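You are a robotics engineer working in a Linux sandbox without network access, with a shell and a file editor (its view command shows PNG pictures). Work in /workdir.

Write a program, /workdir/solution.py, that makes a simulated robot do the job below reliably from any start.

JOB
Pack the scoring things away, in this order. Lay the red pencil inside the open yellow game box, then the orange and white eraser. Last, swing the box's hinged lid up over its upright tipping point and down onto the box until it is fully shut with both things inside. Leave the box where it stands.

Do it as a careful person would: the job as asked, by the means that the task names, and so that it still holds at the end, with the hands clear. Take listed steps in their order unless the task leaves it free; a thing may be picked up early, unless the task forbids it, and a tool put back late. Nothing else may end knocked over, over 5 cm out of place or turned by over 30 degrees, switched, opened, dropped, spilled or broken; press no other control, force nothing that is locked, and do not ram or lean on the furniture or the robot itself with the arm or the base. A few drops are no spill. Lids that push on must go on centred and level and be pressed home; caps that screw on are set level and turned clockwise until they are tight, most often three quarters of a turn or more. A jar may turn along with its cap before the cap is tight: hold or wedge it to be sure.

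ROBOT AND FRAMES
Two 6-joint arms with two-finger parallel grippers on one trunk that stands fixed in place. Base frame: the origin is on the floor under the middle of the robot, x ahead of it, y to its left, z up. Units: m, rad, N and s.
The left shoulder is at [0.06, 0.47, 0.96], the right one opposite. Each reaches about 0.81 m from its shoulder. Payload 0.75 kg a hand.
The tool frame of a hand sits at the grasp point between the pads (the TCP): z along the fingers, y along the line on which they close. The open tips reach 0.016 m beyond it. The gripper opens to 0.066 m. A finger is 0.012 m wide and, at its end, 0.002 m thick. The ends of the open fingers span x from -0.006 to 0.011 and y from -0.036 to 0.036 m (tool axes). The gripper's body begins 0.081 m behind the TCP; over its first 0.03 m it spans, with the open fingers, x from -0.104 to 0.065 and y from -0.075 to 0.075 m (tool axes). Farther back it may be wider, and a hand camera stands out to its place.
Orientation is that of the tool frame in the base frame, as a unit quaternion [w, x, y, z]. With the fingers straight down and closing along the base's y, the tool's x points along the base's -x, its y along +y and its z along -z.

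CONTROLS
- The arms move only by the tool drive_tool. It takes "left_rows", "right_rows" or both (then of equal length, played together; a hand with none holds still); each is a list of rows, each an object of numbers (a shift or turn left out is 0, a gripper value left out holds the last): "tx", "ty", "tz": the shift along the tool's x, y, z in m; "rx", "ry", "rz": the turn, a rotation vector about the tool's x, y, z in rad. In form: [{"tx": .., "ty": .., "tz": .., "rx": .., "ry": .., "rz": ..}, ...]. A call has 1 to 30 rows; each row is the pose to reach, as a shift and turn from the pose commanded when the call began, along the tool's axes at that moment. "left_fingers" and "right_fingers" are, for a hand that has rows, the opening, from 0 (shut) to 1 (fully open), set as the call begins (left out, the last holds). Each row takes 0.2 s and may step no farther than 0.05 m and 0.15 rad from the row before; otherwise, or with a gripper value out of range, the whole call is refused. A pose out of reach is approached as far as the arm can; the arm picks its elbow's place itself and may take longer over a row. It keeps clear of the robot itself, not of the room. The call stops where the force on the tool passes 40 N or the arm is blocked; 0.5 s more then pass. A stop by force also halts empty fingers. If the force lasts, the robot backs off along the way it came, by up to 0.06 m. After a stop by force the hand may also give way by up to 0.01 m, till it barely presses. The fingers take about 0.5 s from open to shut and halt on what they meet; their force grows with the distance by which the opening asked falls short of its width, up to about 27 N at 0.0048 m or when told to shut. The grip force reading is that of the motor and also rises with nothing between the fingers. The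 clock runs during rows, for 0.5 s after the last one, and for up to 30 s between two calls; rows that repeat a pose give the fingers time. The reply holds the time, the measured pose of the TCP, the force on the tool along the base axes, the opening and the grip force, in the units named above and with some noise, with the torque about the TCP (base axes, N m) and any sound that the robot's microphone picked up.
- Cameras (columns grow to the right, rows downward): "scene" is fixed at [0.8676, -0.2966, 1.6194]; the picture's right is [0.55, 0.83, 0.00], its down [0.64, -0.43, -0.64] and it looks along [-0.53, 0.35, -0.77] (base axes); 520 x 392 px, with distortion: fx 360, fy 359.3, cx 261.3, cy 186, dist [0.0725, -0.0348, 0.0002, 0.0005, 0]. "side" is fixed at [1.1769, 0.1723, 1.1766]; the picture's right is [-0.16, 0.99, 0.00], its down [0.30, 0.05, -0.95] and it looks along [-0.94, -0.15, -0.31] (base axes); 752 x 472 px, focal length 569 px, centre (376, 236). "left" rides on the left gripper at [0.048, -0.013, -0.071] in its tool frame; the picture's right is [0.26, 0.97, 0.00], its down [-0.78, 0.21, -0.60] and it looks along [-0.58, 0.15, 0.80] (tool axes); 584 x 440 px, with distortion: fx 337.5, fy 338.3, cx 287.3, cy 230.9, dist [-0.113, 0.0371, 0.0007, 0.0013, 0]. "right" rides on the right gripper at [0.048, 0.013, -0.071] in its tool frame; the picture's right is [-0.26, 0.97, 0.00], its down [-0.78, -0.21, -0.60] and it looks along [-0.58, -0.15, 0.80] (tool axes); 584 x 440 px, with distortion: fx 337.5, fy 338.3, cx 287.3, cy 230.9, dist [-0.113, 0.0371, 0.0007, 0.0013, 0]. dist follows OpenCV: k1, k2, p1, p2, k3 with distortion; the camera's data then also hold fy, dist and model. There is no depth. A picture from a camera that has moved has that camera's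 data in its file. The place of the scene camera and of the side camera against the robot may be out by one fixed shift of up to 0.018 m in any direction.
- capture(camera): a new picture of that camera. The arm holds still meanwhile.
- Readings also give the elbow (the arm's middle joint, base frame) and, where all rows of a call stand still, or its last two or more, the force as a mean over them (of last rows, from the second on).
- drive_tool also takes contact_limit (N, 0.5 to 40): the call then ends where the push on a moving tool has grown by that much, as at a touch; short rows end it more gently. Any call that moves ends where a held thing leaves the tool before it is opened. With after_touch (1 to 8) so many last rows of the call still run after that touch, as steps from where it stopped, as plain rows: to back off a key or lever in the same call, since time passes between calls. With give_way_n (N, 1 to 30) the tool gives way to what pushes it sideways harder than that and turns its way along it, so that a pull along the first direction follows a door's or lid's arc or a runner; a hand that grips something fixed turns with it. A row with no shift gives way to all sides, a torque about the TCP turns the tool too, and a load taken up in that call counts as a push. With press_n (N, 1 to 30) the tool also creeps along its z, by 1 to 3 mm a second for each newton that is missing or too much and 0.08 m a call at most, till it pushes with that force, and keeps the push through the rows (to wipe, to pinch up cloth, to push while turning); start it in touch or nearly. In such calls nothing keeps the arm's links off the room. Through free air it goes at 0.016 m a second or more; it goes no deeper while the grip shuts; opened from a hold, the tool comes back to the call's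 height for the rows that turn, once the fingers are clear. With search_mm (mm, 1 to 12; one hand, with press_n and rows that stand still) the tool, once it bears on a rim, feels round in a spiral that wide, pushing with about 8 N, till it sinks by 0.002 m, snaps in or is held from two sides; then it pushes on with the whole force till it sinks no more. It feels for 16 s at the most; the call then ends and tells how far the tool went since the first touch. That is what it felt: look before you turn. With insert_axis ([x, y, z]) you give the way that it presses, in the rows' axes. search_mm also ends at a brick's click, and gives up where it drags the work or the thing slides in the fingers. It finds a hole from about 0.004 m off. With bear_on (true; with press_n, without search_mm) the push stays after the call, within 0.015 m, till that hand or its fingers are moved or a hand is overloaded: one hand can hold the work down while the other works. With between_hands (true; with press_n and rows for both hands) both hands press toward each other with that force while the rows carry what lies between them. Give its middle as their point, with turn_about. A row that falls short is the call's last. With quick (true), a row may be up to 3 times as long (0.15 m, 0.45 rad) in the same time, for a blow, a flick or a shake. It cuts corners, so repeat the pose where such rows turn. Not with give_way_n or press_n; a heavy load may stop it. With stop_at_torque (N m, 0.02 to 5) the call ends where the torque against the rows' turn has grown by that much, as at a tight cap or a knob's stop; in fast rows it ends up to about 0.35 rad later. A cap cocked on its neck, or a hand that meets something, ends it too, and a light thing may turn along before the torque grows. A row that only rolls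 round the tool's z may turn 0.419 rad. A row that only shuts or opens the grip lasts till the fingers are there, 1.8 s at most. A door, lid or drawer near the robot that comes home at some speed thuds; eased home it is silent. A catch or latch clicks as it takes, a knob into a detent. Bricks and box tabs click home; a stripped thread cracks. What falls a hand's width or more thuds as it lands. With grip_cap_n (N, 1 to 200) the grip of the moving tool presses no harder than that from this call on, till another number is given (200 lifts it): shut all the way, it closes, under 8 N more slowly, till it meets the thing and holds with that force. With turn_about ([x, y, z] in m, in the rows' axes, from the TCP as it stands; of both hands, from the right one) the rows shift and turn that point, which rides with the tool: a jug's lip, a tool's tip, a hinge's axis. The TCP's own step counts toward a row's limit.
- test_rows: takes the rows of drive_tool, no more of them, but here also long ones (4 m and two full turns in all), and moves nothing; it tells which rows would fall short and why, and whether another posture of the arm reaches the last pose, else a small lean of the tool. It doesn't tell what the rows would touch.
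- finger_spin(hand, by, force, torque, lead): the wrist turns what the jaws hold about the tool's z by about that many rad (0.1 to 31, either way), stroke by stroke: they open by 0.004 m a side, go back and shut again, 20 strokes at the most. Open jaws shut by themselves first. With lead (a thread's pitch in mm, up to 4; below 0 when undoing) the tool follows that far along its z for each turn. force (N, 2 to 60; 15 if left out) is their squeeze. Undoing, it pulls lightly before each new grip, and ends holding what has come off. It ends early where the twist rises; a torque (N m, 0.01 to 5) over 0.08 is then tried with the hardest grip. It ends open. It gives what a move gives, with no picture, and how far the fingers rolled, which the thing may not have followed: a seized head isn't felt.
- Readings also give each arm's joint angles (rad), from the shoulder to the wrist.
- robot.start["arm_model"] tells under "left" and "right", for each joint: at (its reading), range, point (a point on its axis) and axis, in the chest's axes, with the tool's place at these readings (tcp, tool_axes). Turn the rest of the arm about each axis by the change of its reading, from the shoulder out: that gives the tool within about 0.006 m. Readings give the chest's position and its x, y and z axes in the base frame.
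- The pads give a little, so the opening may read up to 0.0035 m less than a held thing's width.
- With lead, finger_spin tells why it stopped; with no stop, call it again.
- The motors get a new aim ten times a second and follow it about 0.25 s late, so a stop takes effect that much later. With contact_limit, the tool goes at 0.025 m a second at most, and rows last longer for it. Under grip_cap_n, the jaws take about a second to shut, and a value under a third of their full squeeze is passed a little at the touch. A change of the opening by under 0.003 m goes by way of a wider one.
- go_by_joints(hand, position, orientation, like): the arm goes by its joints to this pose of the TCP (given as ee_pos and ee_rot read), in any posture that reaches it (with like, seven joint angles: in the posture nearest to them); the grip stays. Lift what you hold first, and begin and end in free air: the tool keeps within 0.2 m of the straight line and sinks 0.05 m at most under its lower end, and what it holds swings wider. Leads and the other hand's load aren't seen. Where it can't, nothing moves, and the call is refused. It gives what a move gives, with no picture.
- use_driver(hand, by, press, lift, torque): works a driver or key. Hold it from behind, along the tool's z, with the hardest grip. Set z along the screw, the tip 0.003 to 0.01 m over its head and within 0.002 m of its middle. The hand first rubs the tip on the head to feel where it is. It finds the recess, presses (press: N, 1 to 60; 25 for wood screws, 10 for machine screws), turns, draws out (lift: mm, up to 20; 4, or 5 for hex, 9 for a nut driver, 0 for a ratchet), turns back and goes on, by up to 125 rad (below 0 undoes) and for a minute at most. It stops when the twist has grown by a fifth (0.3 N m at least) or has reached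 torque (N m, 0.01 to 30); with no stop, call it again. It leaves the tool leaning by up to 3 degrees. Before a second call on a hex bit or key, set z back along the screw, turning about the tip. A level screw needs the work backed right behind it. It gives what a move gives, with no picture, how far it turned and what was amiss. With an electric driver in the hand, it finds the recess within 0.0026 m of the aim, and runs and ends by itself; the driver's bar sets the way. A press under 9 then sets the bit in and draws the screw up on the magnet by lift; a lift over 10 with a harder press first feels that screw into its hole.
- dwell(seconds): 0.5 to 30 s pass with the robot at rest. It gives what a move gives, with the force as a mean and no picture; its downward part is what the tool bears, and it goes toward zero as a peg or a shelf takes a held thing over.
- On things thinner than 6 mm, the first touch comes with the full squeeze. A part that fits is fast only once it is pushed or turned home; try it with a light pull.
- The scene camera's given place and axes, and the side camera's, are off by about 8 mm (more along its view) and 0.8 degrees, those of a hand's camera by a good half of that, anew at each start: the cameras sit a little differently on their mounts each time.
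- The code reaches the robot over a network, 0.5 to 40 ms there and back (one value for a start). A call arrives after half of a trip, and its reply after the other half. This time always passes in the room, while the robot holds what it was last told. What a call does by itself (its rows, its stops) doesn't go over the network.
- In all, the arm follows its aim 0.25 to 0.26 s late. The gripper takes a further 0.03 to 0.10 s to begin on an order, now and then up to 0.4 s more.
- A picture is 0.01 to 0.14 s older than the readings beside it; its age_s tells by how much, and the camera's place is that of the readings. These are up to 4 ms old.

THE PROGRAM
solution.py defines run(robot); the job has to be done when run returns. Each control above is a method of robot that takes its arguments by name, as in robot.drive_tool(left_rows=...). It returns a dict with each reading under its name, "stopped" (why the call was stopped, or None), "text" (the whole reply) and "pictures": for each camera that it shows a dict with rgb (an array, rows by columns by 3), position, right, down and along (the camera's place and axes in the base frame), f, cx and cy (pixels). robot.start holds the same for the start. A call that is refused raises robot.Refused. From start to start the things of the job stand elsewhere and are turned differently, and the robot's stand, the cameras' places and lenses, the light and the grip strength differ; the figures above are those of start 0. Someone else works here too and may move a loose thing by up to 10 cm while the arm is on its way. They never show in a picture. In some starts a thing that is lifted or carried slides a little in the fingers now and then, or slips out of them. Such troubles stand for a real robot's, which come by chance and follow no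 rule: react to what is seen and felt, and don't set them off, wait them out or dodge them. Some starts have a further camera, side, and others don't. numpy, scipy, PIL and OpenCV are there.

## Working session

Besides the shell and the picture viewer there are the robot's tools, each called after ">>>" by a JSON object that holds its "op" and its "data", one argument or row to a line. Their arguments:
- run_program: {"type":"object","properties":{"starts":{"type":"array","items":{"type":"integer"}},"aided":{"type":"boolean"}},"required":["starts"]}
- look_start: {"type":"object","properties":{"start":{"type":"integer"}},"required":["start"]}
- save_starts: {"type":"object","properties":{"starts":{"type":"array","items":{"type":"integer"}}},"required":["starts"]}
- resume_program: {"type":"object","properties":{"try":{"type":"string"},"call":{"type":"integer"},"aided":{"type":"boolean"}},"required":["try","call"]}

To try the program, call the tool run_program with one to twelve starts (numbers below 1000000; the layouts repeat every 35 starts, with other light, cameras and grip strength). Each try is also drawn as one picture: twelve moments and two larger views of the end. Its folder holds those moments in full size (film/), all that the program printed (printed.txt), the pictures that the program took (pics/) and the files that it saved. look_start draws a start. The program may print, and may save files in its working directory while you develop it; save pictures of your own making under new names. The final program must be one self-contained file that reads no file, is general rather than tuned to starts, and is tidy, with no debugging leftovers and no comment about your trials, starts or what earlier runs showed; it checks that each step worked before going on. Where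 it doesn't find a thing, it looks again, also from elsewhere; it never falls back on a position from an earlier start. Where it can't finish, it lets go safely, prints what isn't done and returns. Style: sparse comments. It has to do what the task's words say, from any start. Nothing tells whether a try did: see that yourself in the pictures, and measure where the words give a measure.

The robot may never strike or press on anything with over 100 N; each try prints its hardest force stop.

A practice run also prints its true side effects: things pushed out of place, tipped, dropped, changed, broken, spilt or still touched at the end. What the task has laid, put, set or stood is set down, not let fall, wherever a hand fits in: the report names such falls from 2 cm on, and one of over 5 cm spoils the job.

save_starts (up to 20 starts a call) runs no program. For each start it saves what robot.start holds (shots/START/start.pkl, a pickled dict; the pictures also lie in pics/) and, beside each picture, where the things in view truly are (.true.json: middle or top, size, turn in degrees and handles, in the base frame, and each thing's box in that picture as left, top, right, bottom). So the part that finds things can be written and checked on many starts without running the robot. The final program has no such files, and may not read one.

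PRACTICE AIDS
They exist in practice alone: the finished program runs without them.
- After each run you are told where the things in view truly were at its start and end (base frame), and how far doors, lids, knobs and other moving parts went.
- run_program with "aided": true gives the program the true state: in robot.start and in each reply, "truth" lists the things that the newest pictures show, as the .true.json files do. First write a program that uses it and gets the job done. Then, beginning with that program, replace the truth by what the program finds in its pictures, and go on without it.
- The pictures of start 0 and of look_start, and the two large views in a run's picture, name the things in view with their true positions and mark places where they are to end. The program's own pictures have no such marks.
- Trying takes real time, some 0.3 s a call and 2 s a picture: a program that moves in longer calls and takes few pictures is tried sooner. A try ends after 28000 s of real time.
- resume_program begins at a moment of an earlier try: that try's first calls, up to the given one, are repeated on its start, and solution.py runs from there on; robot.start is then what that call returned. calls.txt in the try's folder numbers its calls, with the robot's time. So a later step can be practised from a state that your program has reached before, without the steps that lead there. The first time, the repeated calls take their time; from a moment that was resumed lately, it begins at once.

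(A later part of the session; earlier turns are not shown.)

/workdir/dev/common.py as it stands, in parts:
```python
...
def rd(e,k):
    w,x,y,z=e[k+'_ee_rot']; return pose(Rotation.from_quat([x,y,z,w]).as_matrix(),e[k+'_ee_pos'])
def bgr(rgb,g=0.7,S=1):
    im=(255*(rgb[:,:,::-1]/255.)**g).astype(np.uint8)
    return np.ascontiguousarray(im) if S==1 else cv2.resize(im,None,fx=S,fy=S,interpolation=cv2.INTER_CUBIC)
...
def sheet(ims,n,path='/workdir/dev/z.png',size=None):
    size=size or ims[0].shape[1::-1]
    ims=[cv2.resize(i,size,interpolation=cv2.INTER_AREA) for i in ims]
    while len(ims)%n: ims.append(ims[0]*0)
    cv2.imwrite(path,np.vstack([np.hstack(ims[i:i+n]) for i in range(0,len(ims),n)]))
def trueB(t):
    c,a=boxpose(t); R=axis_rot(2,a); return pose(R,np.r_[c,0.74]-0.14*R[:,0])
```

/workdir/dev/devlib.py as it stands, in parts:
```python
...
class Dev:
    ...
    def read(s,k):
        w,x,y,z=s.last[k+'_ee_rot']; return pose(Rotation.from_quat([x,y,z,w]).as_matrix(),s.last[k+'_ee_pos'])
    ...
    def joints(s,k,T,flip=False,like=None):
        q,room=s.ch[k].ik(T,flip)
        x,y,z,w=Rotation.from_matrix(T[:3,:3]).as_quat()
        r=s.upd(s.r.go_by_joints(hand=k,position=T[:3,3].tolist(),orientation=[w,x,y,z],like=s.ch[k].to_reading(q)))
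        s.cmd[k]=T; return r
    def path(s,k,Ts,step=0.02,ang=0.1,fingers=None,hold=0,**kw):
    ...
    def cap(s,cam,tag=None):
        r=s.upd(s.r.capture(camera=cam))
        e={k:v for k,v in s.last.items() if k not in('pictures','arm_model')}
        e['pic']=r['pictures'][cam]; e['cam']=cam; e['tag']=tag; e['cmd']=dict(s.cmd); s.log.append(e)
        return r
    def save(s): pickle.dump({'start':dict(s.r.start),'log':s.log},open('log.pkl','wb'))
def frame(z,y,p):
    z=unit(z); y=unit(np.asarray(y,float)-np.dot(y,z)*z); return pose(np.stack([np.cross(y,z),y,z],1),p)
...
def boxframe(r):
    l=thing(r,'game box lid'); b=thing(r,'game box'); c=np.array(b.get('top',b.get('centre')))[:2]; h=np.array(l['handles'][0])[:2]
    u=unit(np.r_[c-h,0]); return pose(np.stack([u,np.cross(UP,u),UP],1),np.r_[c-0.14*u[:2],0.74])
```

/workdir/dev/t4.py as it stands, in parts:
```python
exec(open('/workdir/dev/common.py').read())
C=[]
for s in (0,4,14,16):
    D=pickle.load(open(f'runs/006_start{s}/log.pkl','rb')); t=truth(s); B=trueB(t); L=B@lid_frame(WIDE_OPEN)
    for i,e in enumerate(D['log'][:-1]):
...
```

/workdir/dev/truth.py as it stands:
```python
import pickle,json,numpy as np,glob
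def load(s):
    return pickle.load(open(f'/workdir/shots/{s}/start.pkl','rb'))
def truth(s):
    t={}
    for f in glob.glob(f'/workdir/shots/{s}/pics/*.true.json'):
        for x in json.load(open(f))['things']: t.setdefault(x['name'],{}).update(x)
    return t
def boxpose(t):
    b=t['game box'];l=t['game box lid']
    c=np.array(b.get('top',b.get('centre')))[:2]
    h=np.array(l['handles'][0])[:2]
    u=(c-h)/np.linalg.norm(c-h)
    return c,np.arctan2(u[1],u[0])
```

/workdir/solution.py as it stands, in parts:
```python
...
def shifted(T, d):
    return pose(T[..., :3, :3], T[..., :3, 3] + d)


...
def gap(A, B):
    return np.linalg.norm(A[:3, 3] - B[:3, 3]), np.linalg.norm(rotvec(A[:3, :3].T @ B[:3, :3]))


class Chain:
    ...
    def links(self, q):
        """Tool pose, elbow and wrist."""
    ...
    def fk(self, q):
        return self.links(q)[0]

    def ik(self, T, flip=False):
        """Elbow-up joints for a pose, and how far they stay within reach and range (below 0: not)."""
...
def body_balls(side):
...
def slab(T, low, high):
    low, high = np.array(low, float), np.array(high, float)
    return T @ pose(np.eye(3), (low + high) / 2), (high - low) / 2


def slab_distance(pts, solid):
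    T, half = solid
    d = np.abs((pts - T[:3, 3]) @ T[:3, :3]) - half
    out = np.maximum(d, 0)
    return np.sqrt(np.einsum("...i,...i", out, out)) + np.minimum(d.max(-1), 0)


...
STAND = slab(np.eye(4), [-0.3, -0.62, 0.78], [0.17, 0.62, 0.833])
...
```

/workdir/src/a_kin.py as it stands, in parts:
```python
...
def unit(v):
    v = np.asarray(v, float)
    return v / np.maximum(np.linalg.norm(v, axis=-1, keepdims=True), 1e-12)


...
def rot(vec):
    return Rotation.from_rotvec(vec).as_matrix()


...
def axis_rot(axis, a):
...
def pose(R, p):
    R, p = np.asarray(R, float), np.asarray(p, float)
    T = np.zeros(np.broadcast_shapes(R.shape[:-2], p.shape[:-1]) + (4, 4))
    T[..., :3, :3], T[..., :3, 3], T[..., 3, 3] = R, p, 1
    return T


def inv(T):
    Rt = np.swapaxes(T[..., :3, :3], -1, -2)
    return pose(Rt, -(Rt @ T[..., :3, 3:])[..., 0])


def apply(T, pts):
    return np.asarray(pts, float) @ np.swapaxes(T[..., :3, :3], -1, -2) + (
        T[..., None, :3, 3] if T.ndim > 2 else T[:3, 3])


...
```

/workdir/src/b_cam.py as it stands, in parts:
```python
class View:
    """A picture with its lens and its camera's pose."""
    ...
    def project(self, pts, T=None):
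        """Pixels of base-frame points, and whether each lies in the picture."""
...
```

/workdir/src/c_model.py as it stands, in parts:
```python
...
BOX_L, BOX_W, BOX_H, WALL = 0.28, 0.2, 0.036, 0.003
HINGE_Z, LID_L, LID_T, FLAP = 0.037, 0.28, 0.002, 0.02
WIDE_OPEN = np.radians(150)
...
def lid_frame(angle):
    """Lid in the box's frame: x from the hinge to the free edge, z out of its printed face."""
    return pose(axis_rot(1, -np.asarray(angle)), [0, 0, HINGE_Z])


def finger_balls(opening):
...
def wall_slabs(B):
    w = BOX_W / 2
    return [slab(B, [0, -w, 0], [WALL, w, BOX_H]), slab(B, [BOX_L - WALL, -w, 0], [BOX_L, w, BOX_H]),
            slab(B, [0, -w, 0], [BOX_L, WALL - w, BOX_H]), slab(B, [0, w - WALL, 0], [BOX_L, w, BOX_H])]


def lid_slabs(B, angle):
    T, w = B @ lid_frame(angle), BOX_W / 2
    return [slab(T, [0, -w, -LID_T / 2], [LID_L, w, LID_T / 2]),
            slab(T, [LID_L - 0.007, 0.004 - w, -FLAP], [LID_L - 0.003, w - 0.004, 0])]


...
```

View /workdir/dev/z.png

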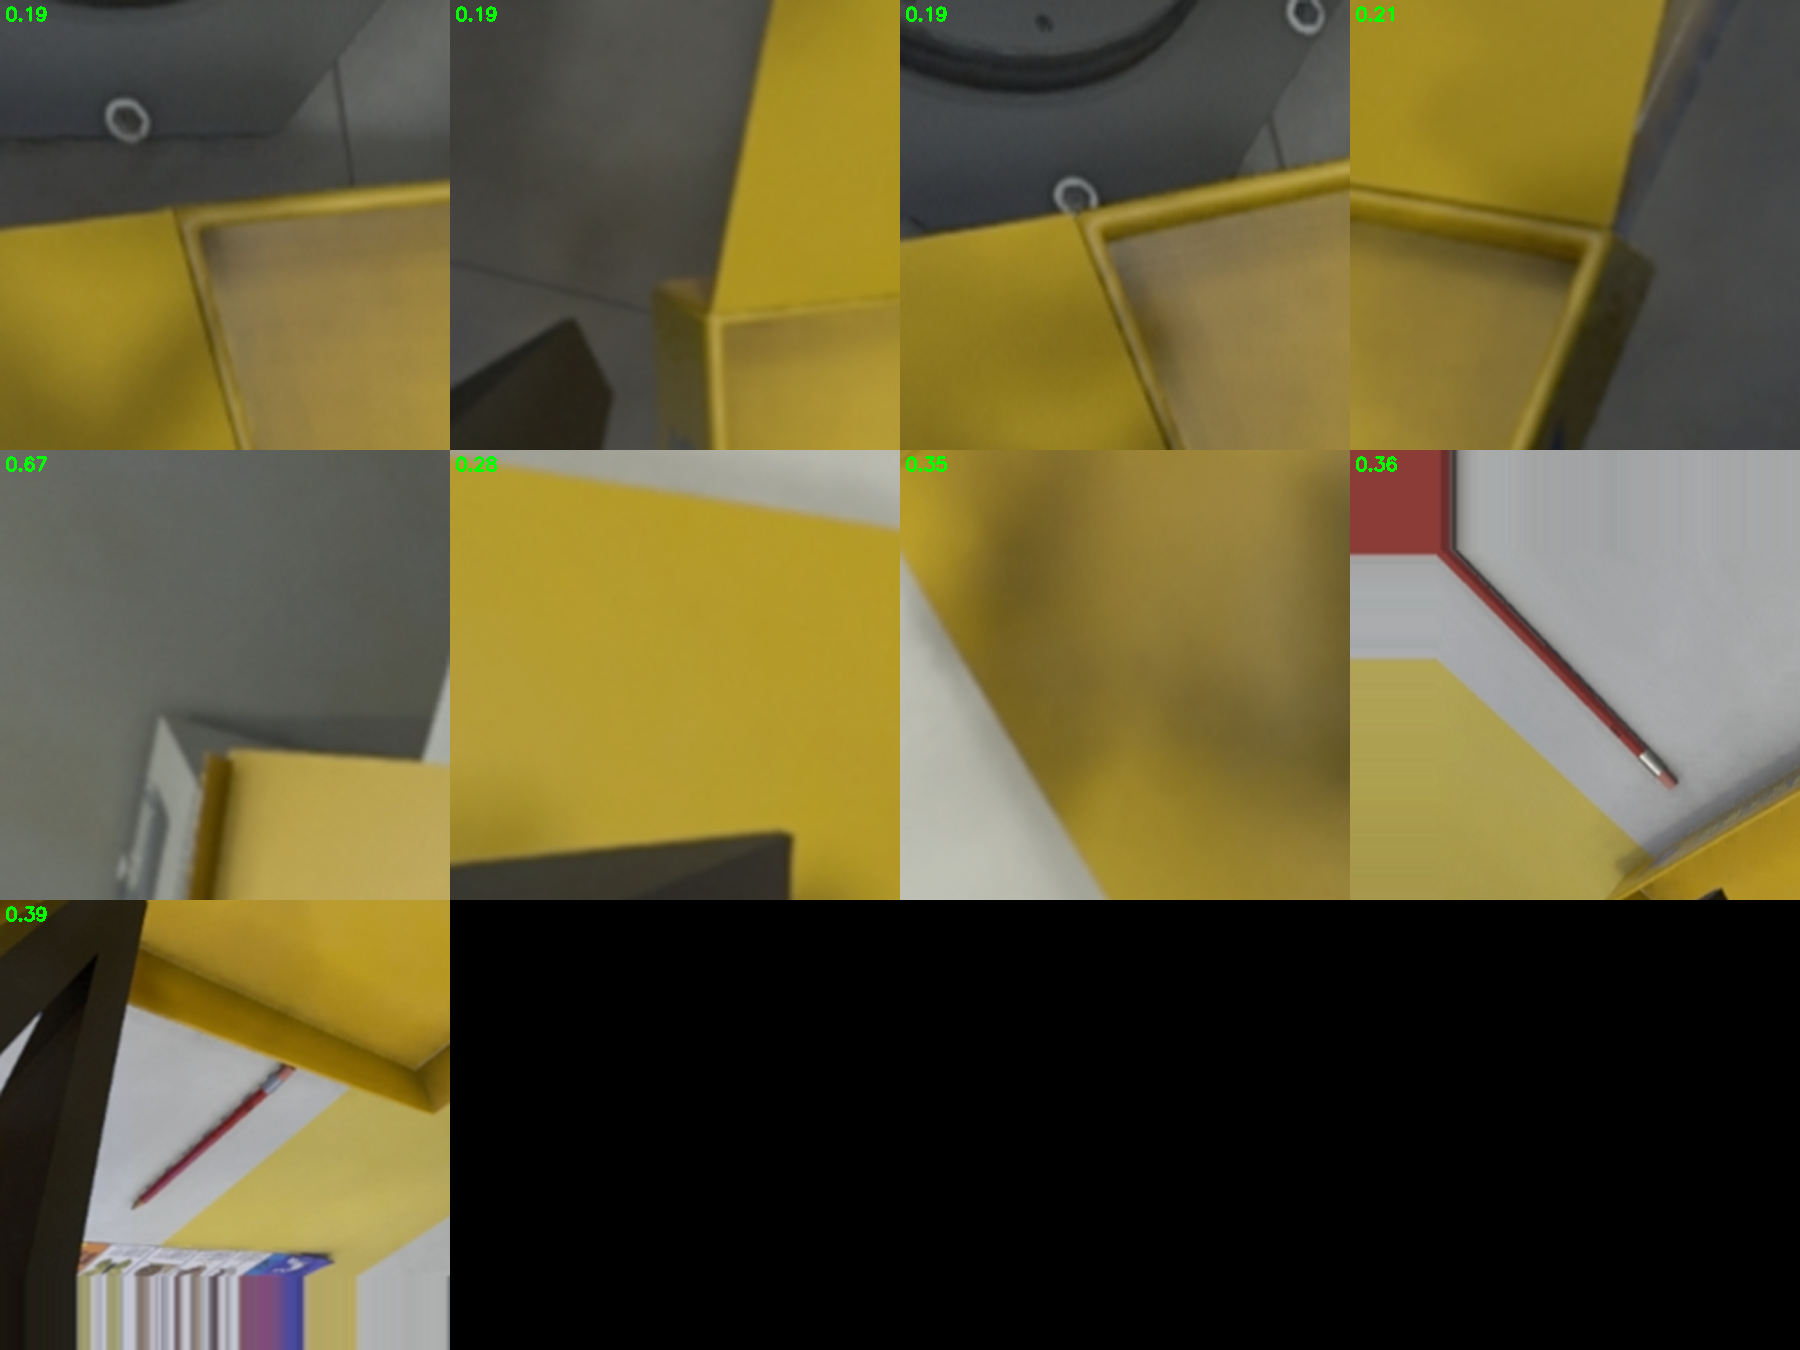

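```bash
cd /workdir; cat > src/d_edges.py <<'E'


def lookup(img, px):
    """Bilinear samples of an image at any array of pixel places."""
    flat = np.asarray(px, np.float32).reshape(-1, 2)
    n = len(flat)
    flat = np.concatenate([flat, np.zeros((-n % 1024 if n else 1024, 2), np.float32)]).reshape(-1, 1024, 2)
    out = cv2.remap(img, flat, None, cv2.INTER_LINEAR, borderMode=cv2.BORDER_REPLICATE)
    return out.reshape((-1,) + img.shape[2:])[:n].reshape(px.shape[:-1] + img.shape[2:])


def blur(img, sigma):
    return cv2.GaussianBlur(img, (0, 0), sigma)


def grown(mask, px):
    return cv2.dilate(mask.astype(np.uint8), cv2.getStructuringElement(cv2.MORPH_ELLIPSE, (2 * px + 1,) * 2)) > 0


def ramp(x, a, b):
    return np.clip((x - a) / (b - a), 0, 1)


def log_colour(view):
    return blur(np.log(view.rgb.astype(np.float32) + 20), 0.7)


def yellowness(view):
    r, g, b = np.moveaxis(blur(view.rgb.astype(np.float32), 1.0), -1, 0) + 4
    return (ramp(1 - b / g, 0.15, 0.35) * ramp(g / r, 0.5, 0.6) * ramp(g / r, 1.15, 1.05) * ramp(r, 25, 45)).astype(np.float32)


def edge_field(img, weight):
    """Edge directions as doubled angles, of near unit length on any clear edge."""
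    gx, gy = cv2.Sobel(img, -1, 1, 0, scale=0.125), cv2.Sobel(img, -1, 0, 1, scale=0.125)
    xx, yy, xy = (gx * gx).sum(-1), (gy * gy).sum(-1), (gx * gy).sum(-1)
    return (np.stack([xx - yy, 2 * xy], -1) * (weight / (xx + yy + 0.04 ** 2))[..., None]).astype(np.float32)


def edge_normals(view, pts, along, T=None):
    px, seen = view.project(pts, T)
    t = unit(view.project(pts + 0.002 * along, T)[0] - px)
    return px, np.stack([-t[..., 1], t[..., 0]], -1), seen


def field_score(field, px, n):
    f = lookup(field, px)
    return f[..., 0] * (n[..., 0] ** 2 - n[..., 1] ** 2) + f[..., 1] * 2 * n[..., 0] * n[..., 1]


def nearest_edges(img, px, n, spread, faint=0.02):
    """For each point, the offset along its normal to the likeliest image edge, and its weight."""
    reach = int(np.ceil(2.5 * spread)) + 2
    s = np.arange(-reach, reach + 1)
    t = np.stack([n[:, 1], -n[:, 0]], -1)
    grid = px[:, None, None] + s[:, None, None] * n[:, None, None] + np.arange(-3, 4, 1.5)[:, None] * t[:, None, None]
    profile = lookup(img, grid).mean(2)
    m = np.linalg.norm(profile[:, 2:] - profile[:, :-2], axis=-1) / 2
    a, b, c = m[:, :-2], m[:, 1:-1], m[:, 2:]
    at = s[2:-2] + np.clip((a - c) / np.minimum(2 * (a + c - 2 * b), -1e-9), -0.5, 0.5)
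    strength = np.where((b >= a) & (b > c), b * b / (b * b + faint ** 2), 0)
    like = strength * (0.6 + 0.4 * b / (b + 4 * faint)) * np.exp(-0.5 * (at / spread) ** 2)
    k = like.argmax(1)
    i = np.arange(len(k))
    return at[i, k], like[i, k]


def along_segments(segments, count):
    a, b = np.array(segments, float).transpose(1, 0, 2)
    s = (np.arange(count) + 0.5) / count
    return (a[:, None] + s[:, None] * (b - a)[:, None]).reshape(-1, 3), np.repeat(unit(b - a), count, 0)


def ring(x0, x1, w, z):
    c = [[x0, -w, z], [x1, -w, z], [x1, w, z], [x0, w, z]]
    return [(c[i], c[(i + 1) % 4]) for i in range(4)]


def blocked(eye, pts, solids):
    """Whether the line of sight to each point passes through one of the solids."""
    out = np.zeros(np.broadcast_shapes(np.shape(eye), pts.shape)[:-1], bool)
    for T, half in solids:
        o = (eye - T[:3, 3]) @ T[:3, :3]
        d = (pts - T[:3, 3]) @ T[:3, :3] - o
        d = np.where(np.abs(d) < 1e-9, 1e-9, d)
        half = half - 0.0003
        a, b = (-half - o) / d, (half - o) / d
        enter, leave = np.minimum(a, b).max(-1), np.maximum(a, b).min(-1)
        out |= (enter < leave) & (enter < 1) & (leave > 0)
    return out


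def box_edges(count):
    """Points and directions on the edges of the tray and of the lid, each in its own frame."""
    w = BOX_W / 2
    tray = ring(0, BOX_L, w, BOX_H) + ring(WALL, BOX_L - WALL, w - WALL, BOX_H)
    tray += ring(0, BOX_L, w, 0) + ring(WALL, BOX_L - WALL, w - WALL, WALL)
    lid = ring(0, LID_L, w, -LID_T / 2)[:3] + ring(0, LID_L, w, LID_T / 2)[:3]
    lid += [([FLAP_AT, 0.008 - w, -FLAP], [FLAP_AT, w - 0.008, -FLAP])]
    return along_segments(tray, count), along_segments(lid, count)


def box_points(edges, B, angle):
    L = B @ lid_frame(angle)
    (tp, td), (lp, ld) = edges
    return np.r_[apply(B, tp), apply(L, lp)], np.r_[td @ B[:3, :3].T, ld @ L[:3, :3].T]
E
sed -i 's/^HINGE_Z, LID_L, LID_T, FLAP = .*/HINGE_Z, LID_L, LID_T, FLAP, FLAP_AT = 0.037, 0.28, 0.002, 0.02, 0.275/' src/c_model.py
cat > dev/fit0.py <<'E'
exec(open('/workdir/dev/common.py').read())
def finger_mask(v,M,opening,grow=14):
    m=np.zeros((v.h,v.w),np.uint8); b=finger_balls(opening)
    for s in(1,-1):
        f=b[(b[:,1]*s>0)&(b[:,2]>-0.056)]; P=np.concatenate([f[:,:3]+f[:,3:]*d for d in np.r_[np.eye(3),-np.eye(3)]])
        c=(P-M[:3,3])@M[:3,:3]; px=c[:,:2]/np.maximum(c[:,2:],0.004)*v.f*0.95+v.c
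        cv2.fillConvexPoly(m,cv2.convexHull(px.astype(np.int32)),1)
    return grown(m,grow)
def nudge(T,x): return T@pose(rot(x[:3]),x[3:6])
def fit_cam(v,B,mask,ang=WIDE_OPEN):
    img=log_colour(v); Y=yellowness(v); F=edge_field(img,cv2.dilate(Y,np.ones((5,5)))*~mask)
    P,Dn=box_points(box_edges(24),B,ang); sol=wall_slabs(B)+lid_slabs(B,ang)
    vis=~blocked(v.T[:3,3],P,sol); P0,D0=P[vis][::2],Dn[vis][::2]
    Fb=blur(F,3); g=np.radians(np.arange(-7,7.1,0.7)); R=np.array([[a,b,c] for a in g for b in g for c in np.radians([-4,-2,0,2,4])])
    sc=[]
    for r in R:
        px,n,ok=edge_normals(v,P0,D0,nudge(v.T,np.r_[r,0,0,0])); sc.append((field_score(Fb,px,n)*ok).sum())
    sc=np.array(sc); best=None
    for _ in range(3):
        i=sc.argmax(); x=np.r_[R[i],0,0,0]; sc[np.linalg.norm((R-R[i])[:,:2],axis=1)<0.03]=-1e9
        sig=np.r_[[0.06]*3,[0.012]*3]
        for spread in(6,5,4,3,3,2,2,1.5,1.5,1,1):
            T=nudge(v.T,x); px,n,ok=edge_normals(v,P,Dn,T); ok&=~blocked(T[:3,3],P,sol); ok&=lookup(mask.astype(np.float32),px)<0.5
            px,n,Q=px[ok],n[ok],P[ok]; d,w=nearest_edges(img,px,n,spread)
            J=np.stack([((v.project(Q,nudge(v.T,x+1e-5*e))[0]-px)*n).sum(1)/1e-5 for e in np.eye(6)],1)
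            H=J.T@(J*w[:,None])/spread**2; x=x+np.linalg.solve(H+np.diag(sig**-2),J.T@(w*d)/spread**2-x/sig**2)
        s=w.sum()-0.3*len(w)
        if best is None or s>best[0]: best=(s,x,w.mean(),H,np.flatnonzero(ok),px+n*d[:,None],n,w)
    return best
if __name__=='__main__':
    out={}
    for s in (0,4,14,16):
        D=pickle.load(open(f'runs/006_start{s}/log.pkl','rb')); B=trueB(truth(s)); ims=[]
        for i,e in enumerate(D['log'][:-1]):
            v=View(e['pic']); k=e['cam']; M=inv(rd(e,k))@v.T; mask=finger_mask(v,M,0.066)
            r=fit_cam(v,B,mask); out[s,i]=r; T=nudge(v.T,r[1])
            im=bgr(v.rgb,0.8); im[mask]//=2; P,_=box_points(box_edges(24),B,WIDE_OPEN)
            for p,w in zip(v.project(P[r[4]],T)[0],r[7]): cv2.circle(im,tuple(np.round(p).astype(int)),1,(0,int(255*min(1,w*1.3)),int(255*(1-w))),-1)
            cv2.putText(im,f'{i} {r[2]:.2f}',(5,25),0,0.8,(255,255,0),2); ims.append(im)
        print(s,np.round([out[s,i][2] for i in range(len(ims))],2)); sheet(ims[::3][:16],4,f'dev/f{s}.png',size=(486,366))
    pickle.dump(out,open('dev/fit0.pkl','wb'))
E
time python3 dev/fit0.py
```

```text
0 [0.57 0.63 0.67 0.64 0.64 0.63 0.57 0.63 0.66 0.69 0.65 0.59 0.76 0.7
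 0.63 0.68 0.68 0.6  0.58 0.64 0.59 0.65 0.65 0.62 0.58 0.77 0.67 0.6
 0.67 0.65 0.72 0.69 0.64 0.67 0.7  0.71 0.68 0.71 0.71 0.7  0.74 0.65
 0.72 0.74 0.67 0.71 0.66 0.68 0.69]
4 [0.62 0.7  0.64 0.74 0.7  0.63 0.7  0.72 0.69 0.84 0.67 0.75 0.66 0.7
 0.72 0.69 0.69 0.72 0.71 0.67 0.69 0.64 0.66 0.59 0.61 0.71 0.7  0.65
 0.6  0.69 0.75 0.81 0.7  0.72 0.65 0.8  0.64 0.67 0.68 0.66 0.74 0.7
 0.65 0.57 0.73 0.69 0.61 0.67 0.65]
14 [0.8  0.75 0.66 0.64 0.65 0.69 0.74 0.64 0.71 0.67 0.69 0.69 0.76 0.73
 0.74 0.77 0.63 0.74 0.66 0.66 0.83 0.74 0.65 0.7  0.59 0.66 0.7  0.68
 0.68 0.69 0.82 0.67 0.72 0.78 0.87 0.7  0.77 0.71 0.71 0.73 0.7  0.75
 0.69 0.7  0.7  0.75 0.78 0.68 0.69 0.68]
16 [0.64 0.58 0.64 0.54 0.64 0.65 0.63 0.68 0.63 0.64 0.6  0.58 0.59 0.6
 0.44 0.62 0.68 0.45 0.64 0.6  0.38 0.62 0.47 0.45 0.65 0.48 0.63 0.65
 0.58 0.54 0.63 0.54 0.66 0.6  0.64 0.44 0.52 0.51 0.49 0.46 0.7  0.67
 0.59 0.61 0.62 0.69 0.57 0.52 0.51]
real	5m52.756s
user	5m41.375s
sys	0m1.290s
```

View /workdir/dev/f4.png

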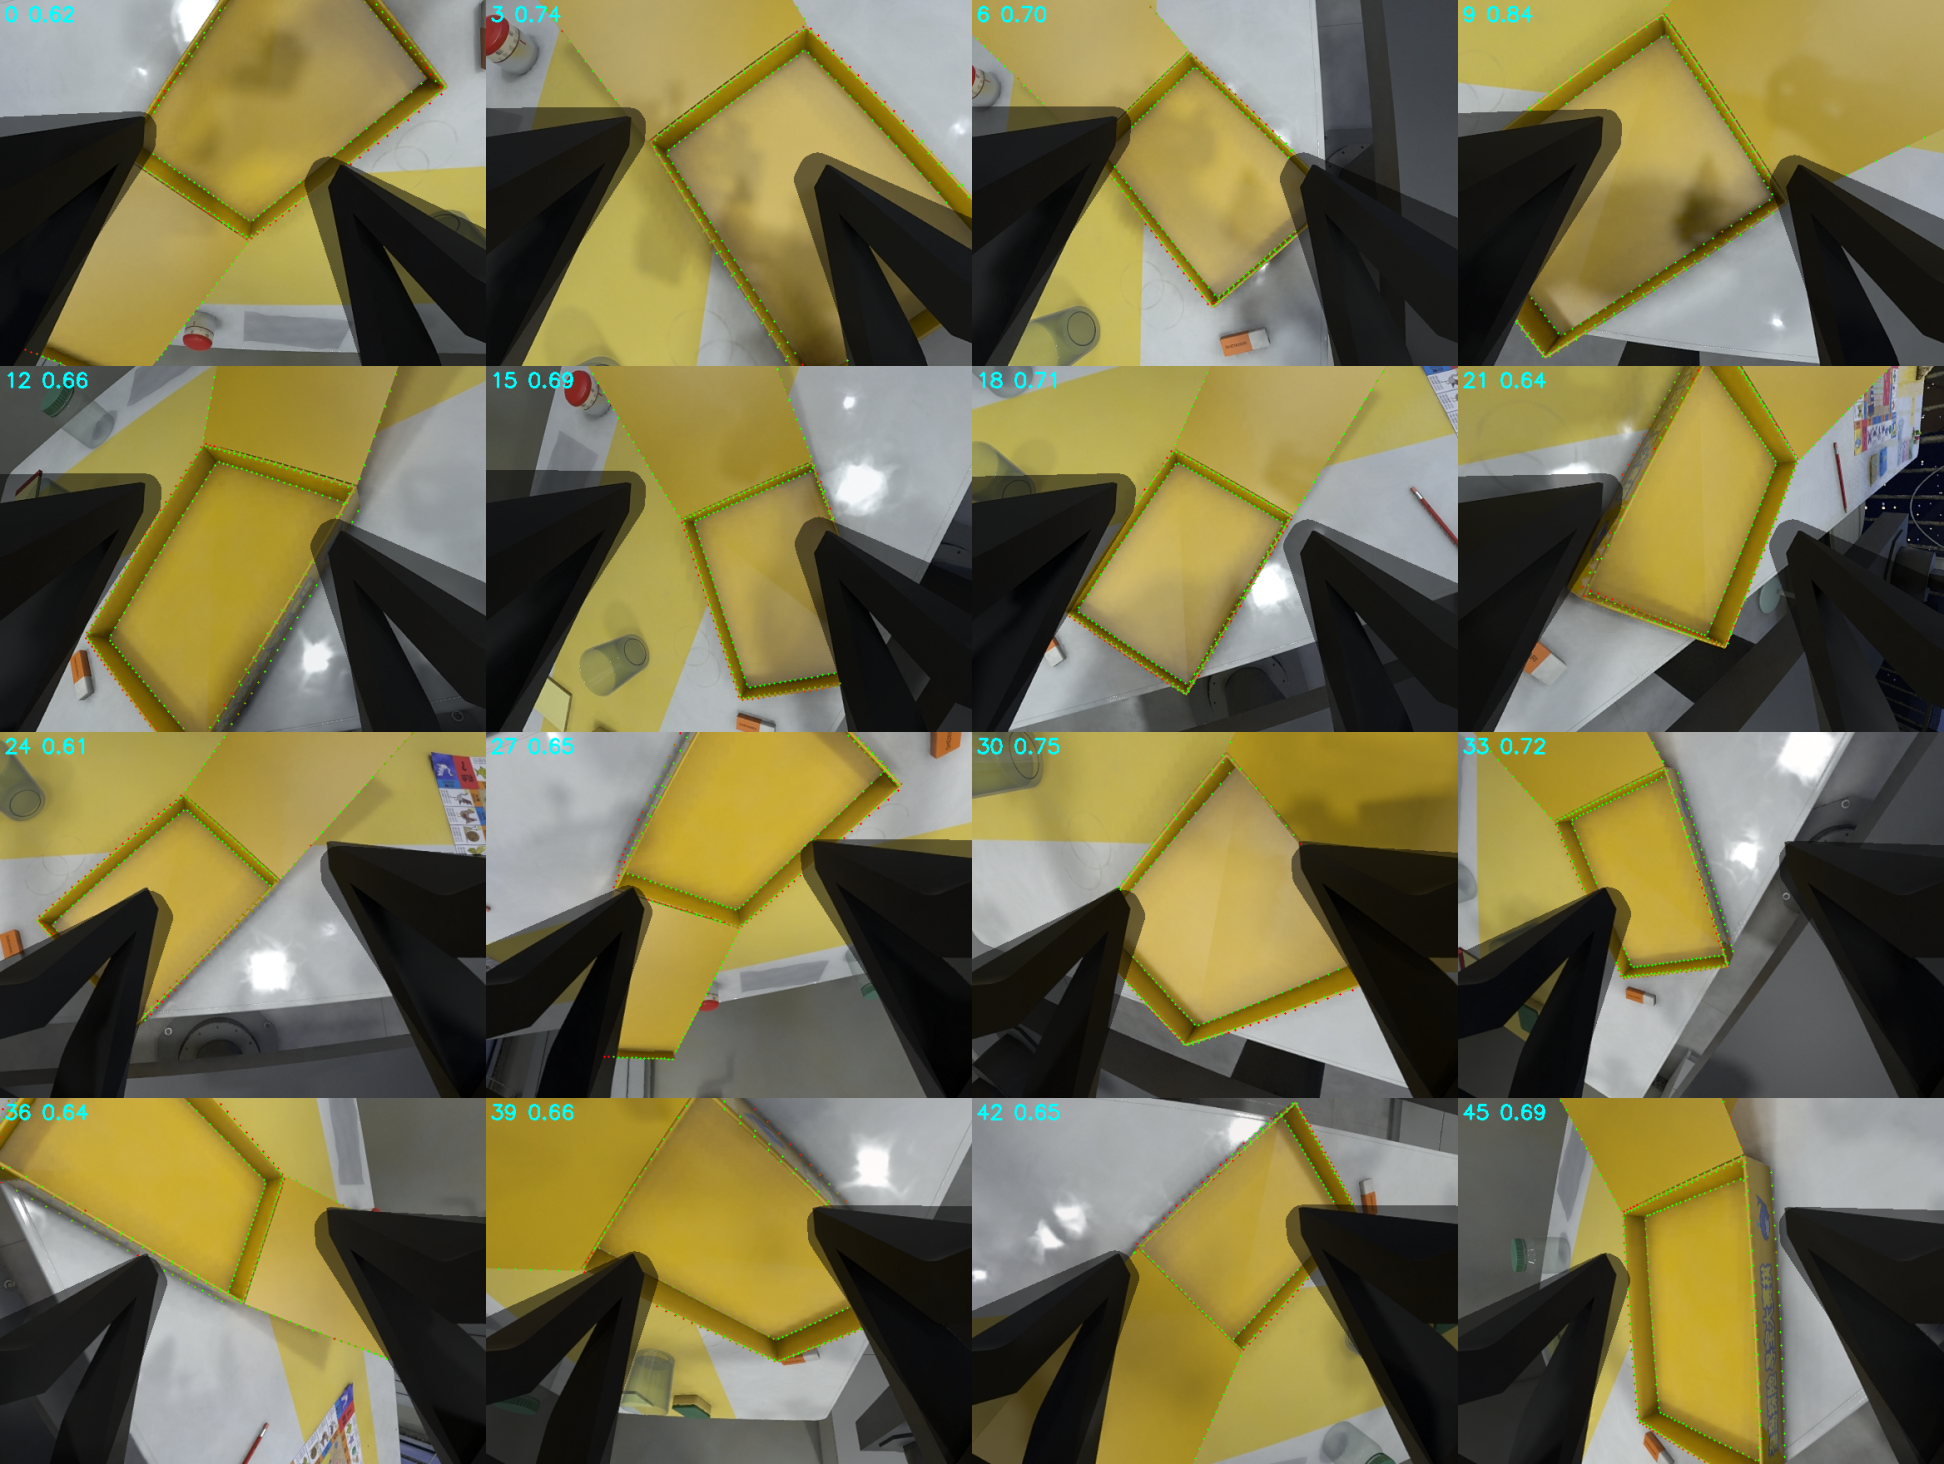

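```bash
cd /workdir; python3 - <<'E'
s=open('src/d_edges.py').read()
s=s.replace("""    tray = ring(0, BOX_L, w, BOX_H) + ring(WALL, BOX_L - WALL, w - WALL, BOX_H)
    tray += ring(0, BOX_L, w, 0) + ring(WALL, BOX_L - WALL, w - WALL, WALL)
""","""    tray = ring(0, BOX_L, w, BOX_H) + ring(0, BOX_L, w, 0) + ring(WALL, BOX_L - WALL, w - WALL, WALL)
""")
open('src/d_edges.py','w').write(s)
E
cat > dev/fit1.py <<'E'
exec(open('/workdir/dev/fit0.py').read().split("if __name__")[0])
np.set_printoptions(precision=2,suppress=True,linewidth=200)
out=pickle.load(open('dev/fit0.pkl','rb'))
# geometry: L,W,H,wall,floor,lidL,lidW,hingeX,hingeZ,lidT,flap,flapAt,angle,Hback
g=np.array([0.28,0.2,0.036,0.003,0.003,0.28,0.2,0.0,0.037,0.002,0.02,0.275,WIDE_OPEN,0.0,0.0]); g0=g.copy()
def pts(g,B):
    w=g[1]/2; c=0.14; x0,x1=c-g[0]/2,c+g[0]/2
    tray=ring(x0,x1,w-g[13],g[2])+ring(x0,x1,w,0)+ring(x0+g[3],x1-g[3],w-g[3],g[4]); tray[3]=([x0+g[14],w,g[2]],[x0+g[14],-w,g[2]])
    lid=ring(0,g[5],g[6]/2,-g[9]/2)[:3]+ring(0,g[5],g[6]/2,g[9]/2)[:3]+[([g[11],-0.09,-g[10]],[g[11],0.09,-g[10]])]
    L=B@pose(axis_rot(1,-g[12]),[g[7],0,g[8]]); (tp,td),(lp,ld)=along_segments(tray,24),along_segments(lid,24)
    return np.r_[apply(B,tp),apply(L,lp)],np.r_[td@B[:3,:3].T,ld@L[:3,:3].T]
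V=[]
for s in (0,4,14,16):
    D=pickle.load(open(f'runs/006_start{s}/log.pkl','rb')); B=trueB(truth(s))
    for i,e in enumerate(D['log'][:-1]):
        v=View(e['pic']); k=e['cam']; M=inv(rd(e,k))@v.T
        V.append(dict(s=s,i=i,v=v,B=B,mask=finger_mask(v,M,0.066,20),x=out[s,i][1].copy()))
sig=np.r_[[0.06]*3,[0.012]*3]; gs=np.array([1e-5,1e-5,.002,.002,.002,.005,.002,.003,.003,.001,.005,.005,1e-4,0.001,0.002])
for it,spread in enumerate((3,2,2,1.5,1.5,1.2,1.2)):
    Hg=np.diag(gs**-2); bg=-(g-g0)/gs**2; R=[[] for _ in range(19)]
    for a in V:
        v,B=a['v'],a['B']; img=log_colour(v); P,Dn=pts(g,B); T=nudge(v.T,a['x']); px,n,ok=edge_normals(v,P,Dn,T)
        ok&=~blocked(T[:3,3],pts(g0,B)[0],wall_slabs(B)+lid_slabs(B,WIDE_OPEN)); ok&=lookup(a['mask'].astype(np.float32),px)<0.5
        px,n,Q=px[ok],n[ok],P[ok]; d,w=nearest_edges(img,px,n,spread)
        J=np.stack([((v.project(Q,nudge(v.T,a['x']+1e-5*e))[0]-px)*n).sum(1)/1e-5 for e in np.eye(6)],1)
        G=np.stack([((v.project(pts(g+1e-5*e,B)[0][ok],T)[0]-px)*n).sum(1)/1e-5 for e in np.eye(len(g))],1)
        a['H']=H=J.T@(J*w[:,None]); A=np.linalg.inv(H+np.diag(sig**-2)); C=J.T@(G*w[:,None]); b=J.T@(w*d)-a['x']/sig**2
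        Hg+=G.T@(G*w[:,None])-C.T@A@C; bg+=G.T@(w*d)-C.T@A@b; a['u']=(A,C,b); a['w']=w.mean()
        for j,dd,ww in zip(np.flatnonzero(ok)//24,d,w): R[j].append((dd,ww))
    dg=np.linalg.solve(Hg,bg); g=g+dg
    for a in V: A,C,b=a['u']; a['x']+=A@(b-C@dg)
    print(g*1000,np.mean([a['w'] for a in V]))
for j,r in enumerate(R):
    r=np.array(r).reshape(-1,2); print(j,len(r),np.array([r[:,1].mean(),np.average(r[:,0],weights=r[:,1]),np.sqrt(np.average(r[:,0]**2,weights=r[:,1]))]) if len(r) else '')
pickle.dump({(a['s'],a['i']):(a['x'],a['H'],a['w']) for a in V},open('dev/fit1.pkl','wb'))
E
time python3 dev/fit1.py
```

```text
[ 280.01  199.98   34.93    2.61    4.45  282.86  200.93   -1.66   38.02    0.5    14.96  277.95 2617.95   -0.13   -1.73] 0.8211038012973877
[ 280.01  199.98   34.83    2.44    4.68  283.64  201.2    -2.03   38.45    0.36   13.86  278.59 2617.96   -0.19   -2.17] 0.8301947349796817
[ 280.01  199.98   34.81    2.37    4.72  283.84  201.23   -2.13   38.59    0.34   13.4   278.75 2617.96   -0.19   -2.35] 0.8380764402155482
[ 280.01  199.99   34.77    2.36    4.76  283.73  201.2    -2.06   38.62    0.33   13.6   278.67 2617.96   -0.16   -2.41] 0.814297843966385
[ 280.01  199.99   34.69    2.36    4.72  283.64  201.18   -2.     38.61    0.32   13.74  278.59 2617.96   -0.13   -2.42] 0.8170666178338882
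[ 280.01  199.99   34.67    2.36    4.74  283.56  201.17   -1.94   38.65    0.3    14.    278.54 2617.96   -0.1    -2.47] 0.7918258406494948
[ 280.01  199.99   34.65    2.34    4.71  283.56  201.17   -1.94   38.68    0.3    14.14  278.55 2617.96   -0.09   -2.5 ] 0.7937803993034248
0 3520 [ 0.78 -0.07  0.54]
1 2592 [ 0.83 -0.02  0.39]
2 3569 [0.78 0.01 0.57]
3 2694 [0.7  0.06 0.67]
4 708 [ 0.65 -0.08  0.61]
5 112 [ 0.35 -0.53  0.79]
6 995 [0.61 0.01 0.61]
7 45 [ 0.64 -0.15  0.51]
8 2980 [0.85 0.02 0.38]
9 2667 [0.84 0.05 0.39]
10 2730 [ 0.8  -0.07  0.54]
11 2922 [0.81 0.   0.5 ]
12 1708 [ 0.83 -0.05  0.39]
13 36 [ 0.83 -0.01  0.41]
14 1681 [0.82 0.   0.43]
15 514 [0.87 0.02 0.28]
16 33 [0.86 0.   0.39]
17 728 [0.83 0.03 0.37]
18 318 [0.83 0.   0.34]
real	0m44.325s
user	0m41.918s
sys	0m1.301s
```

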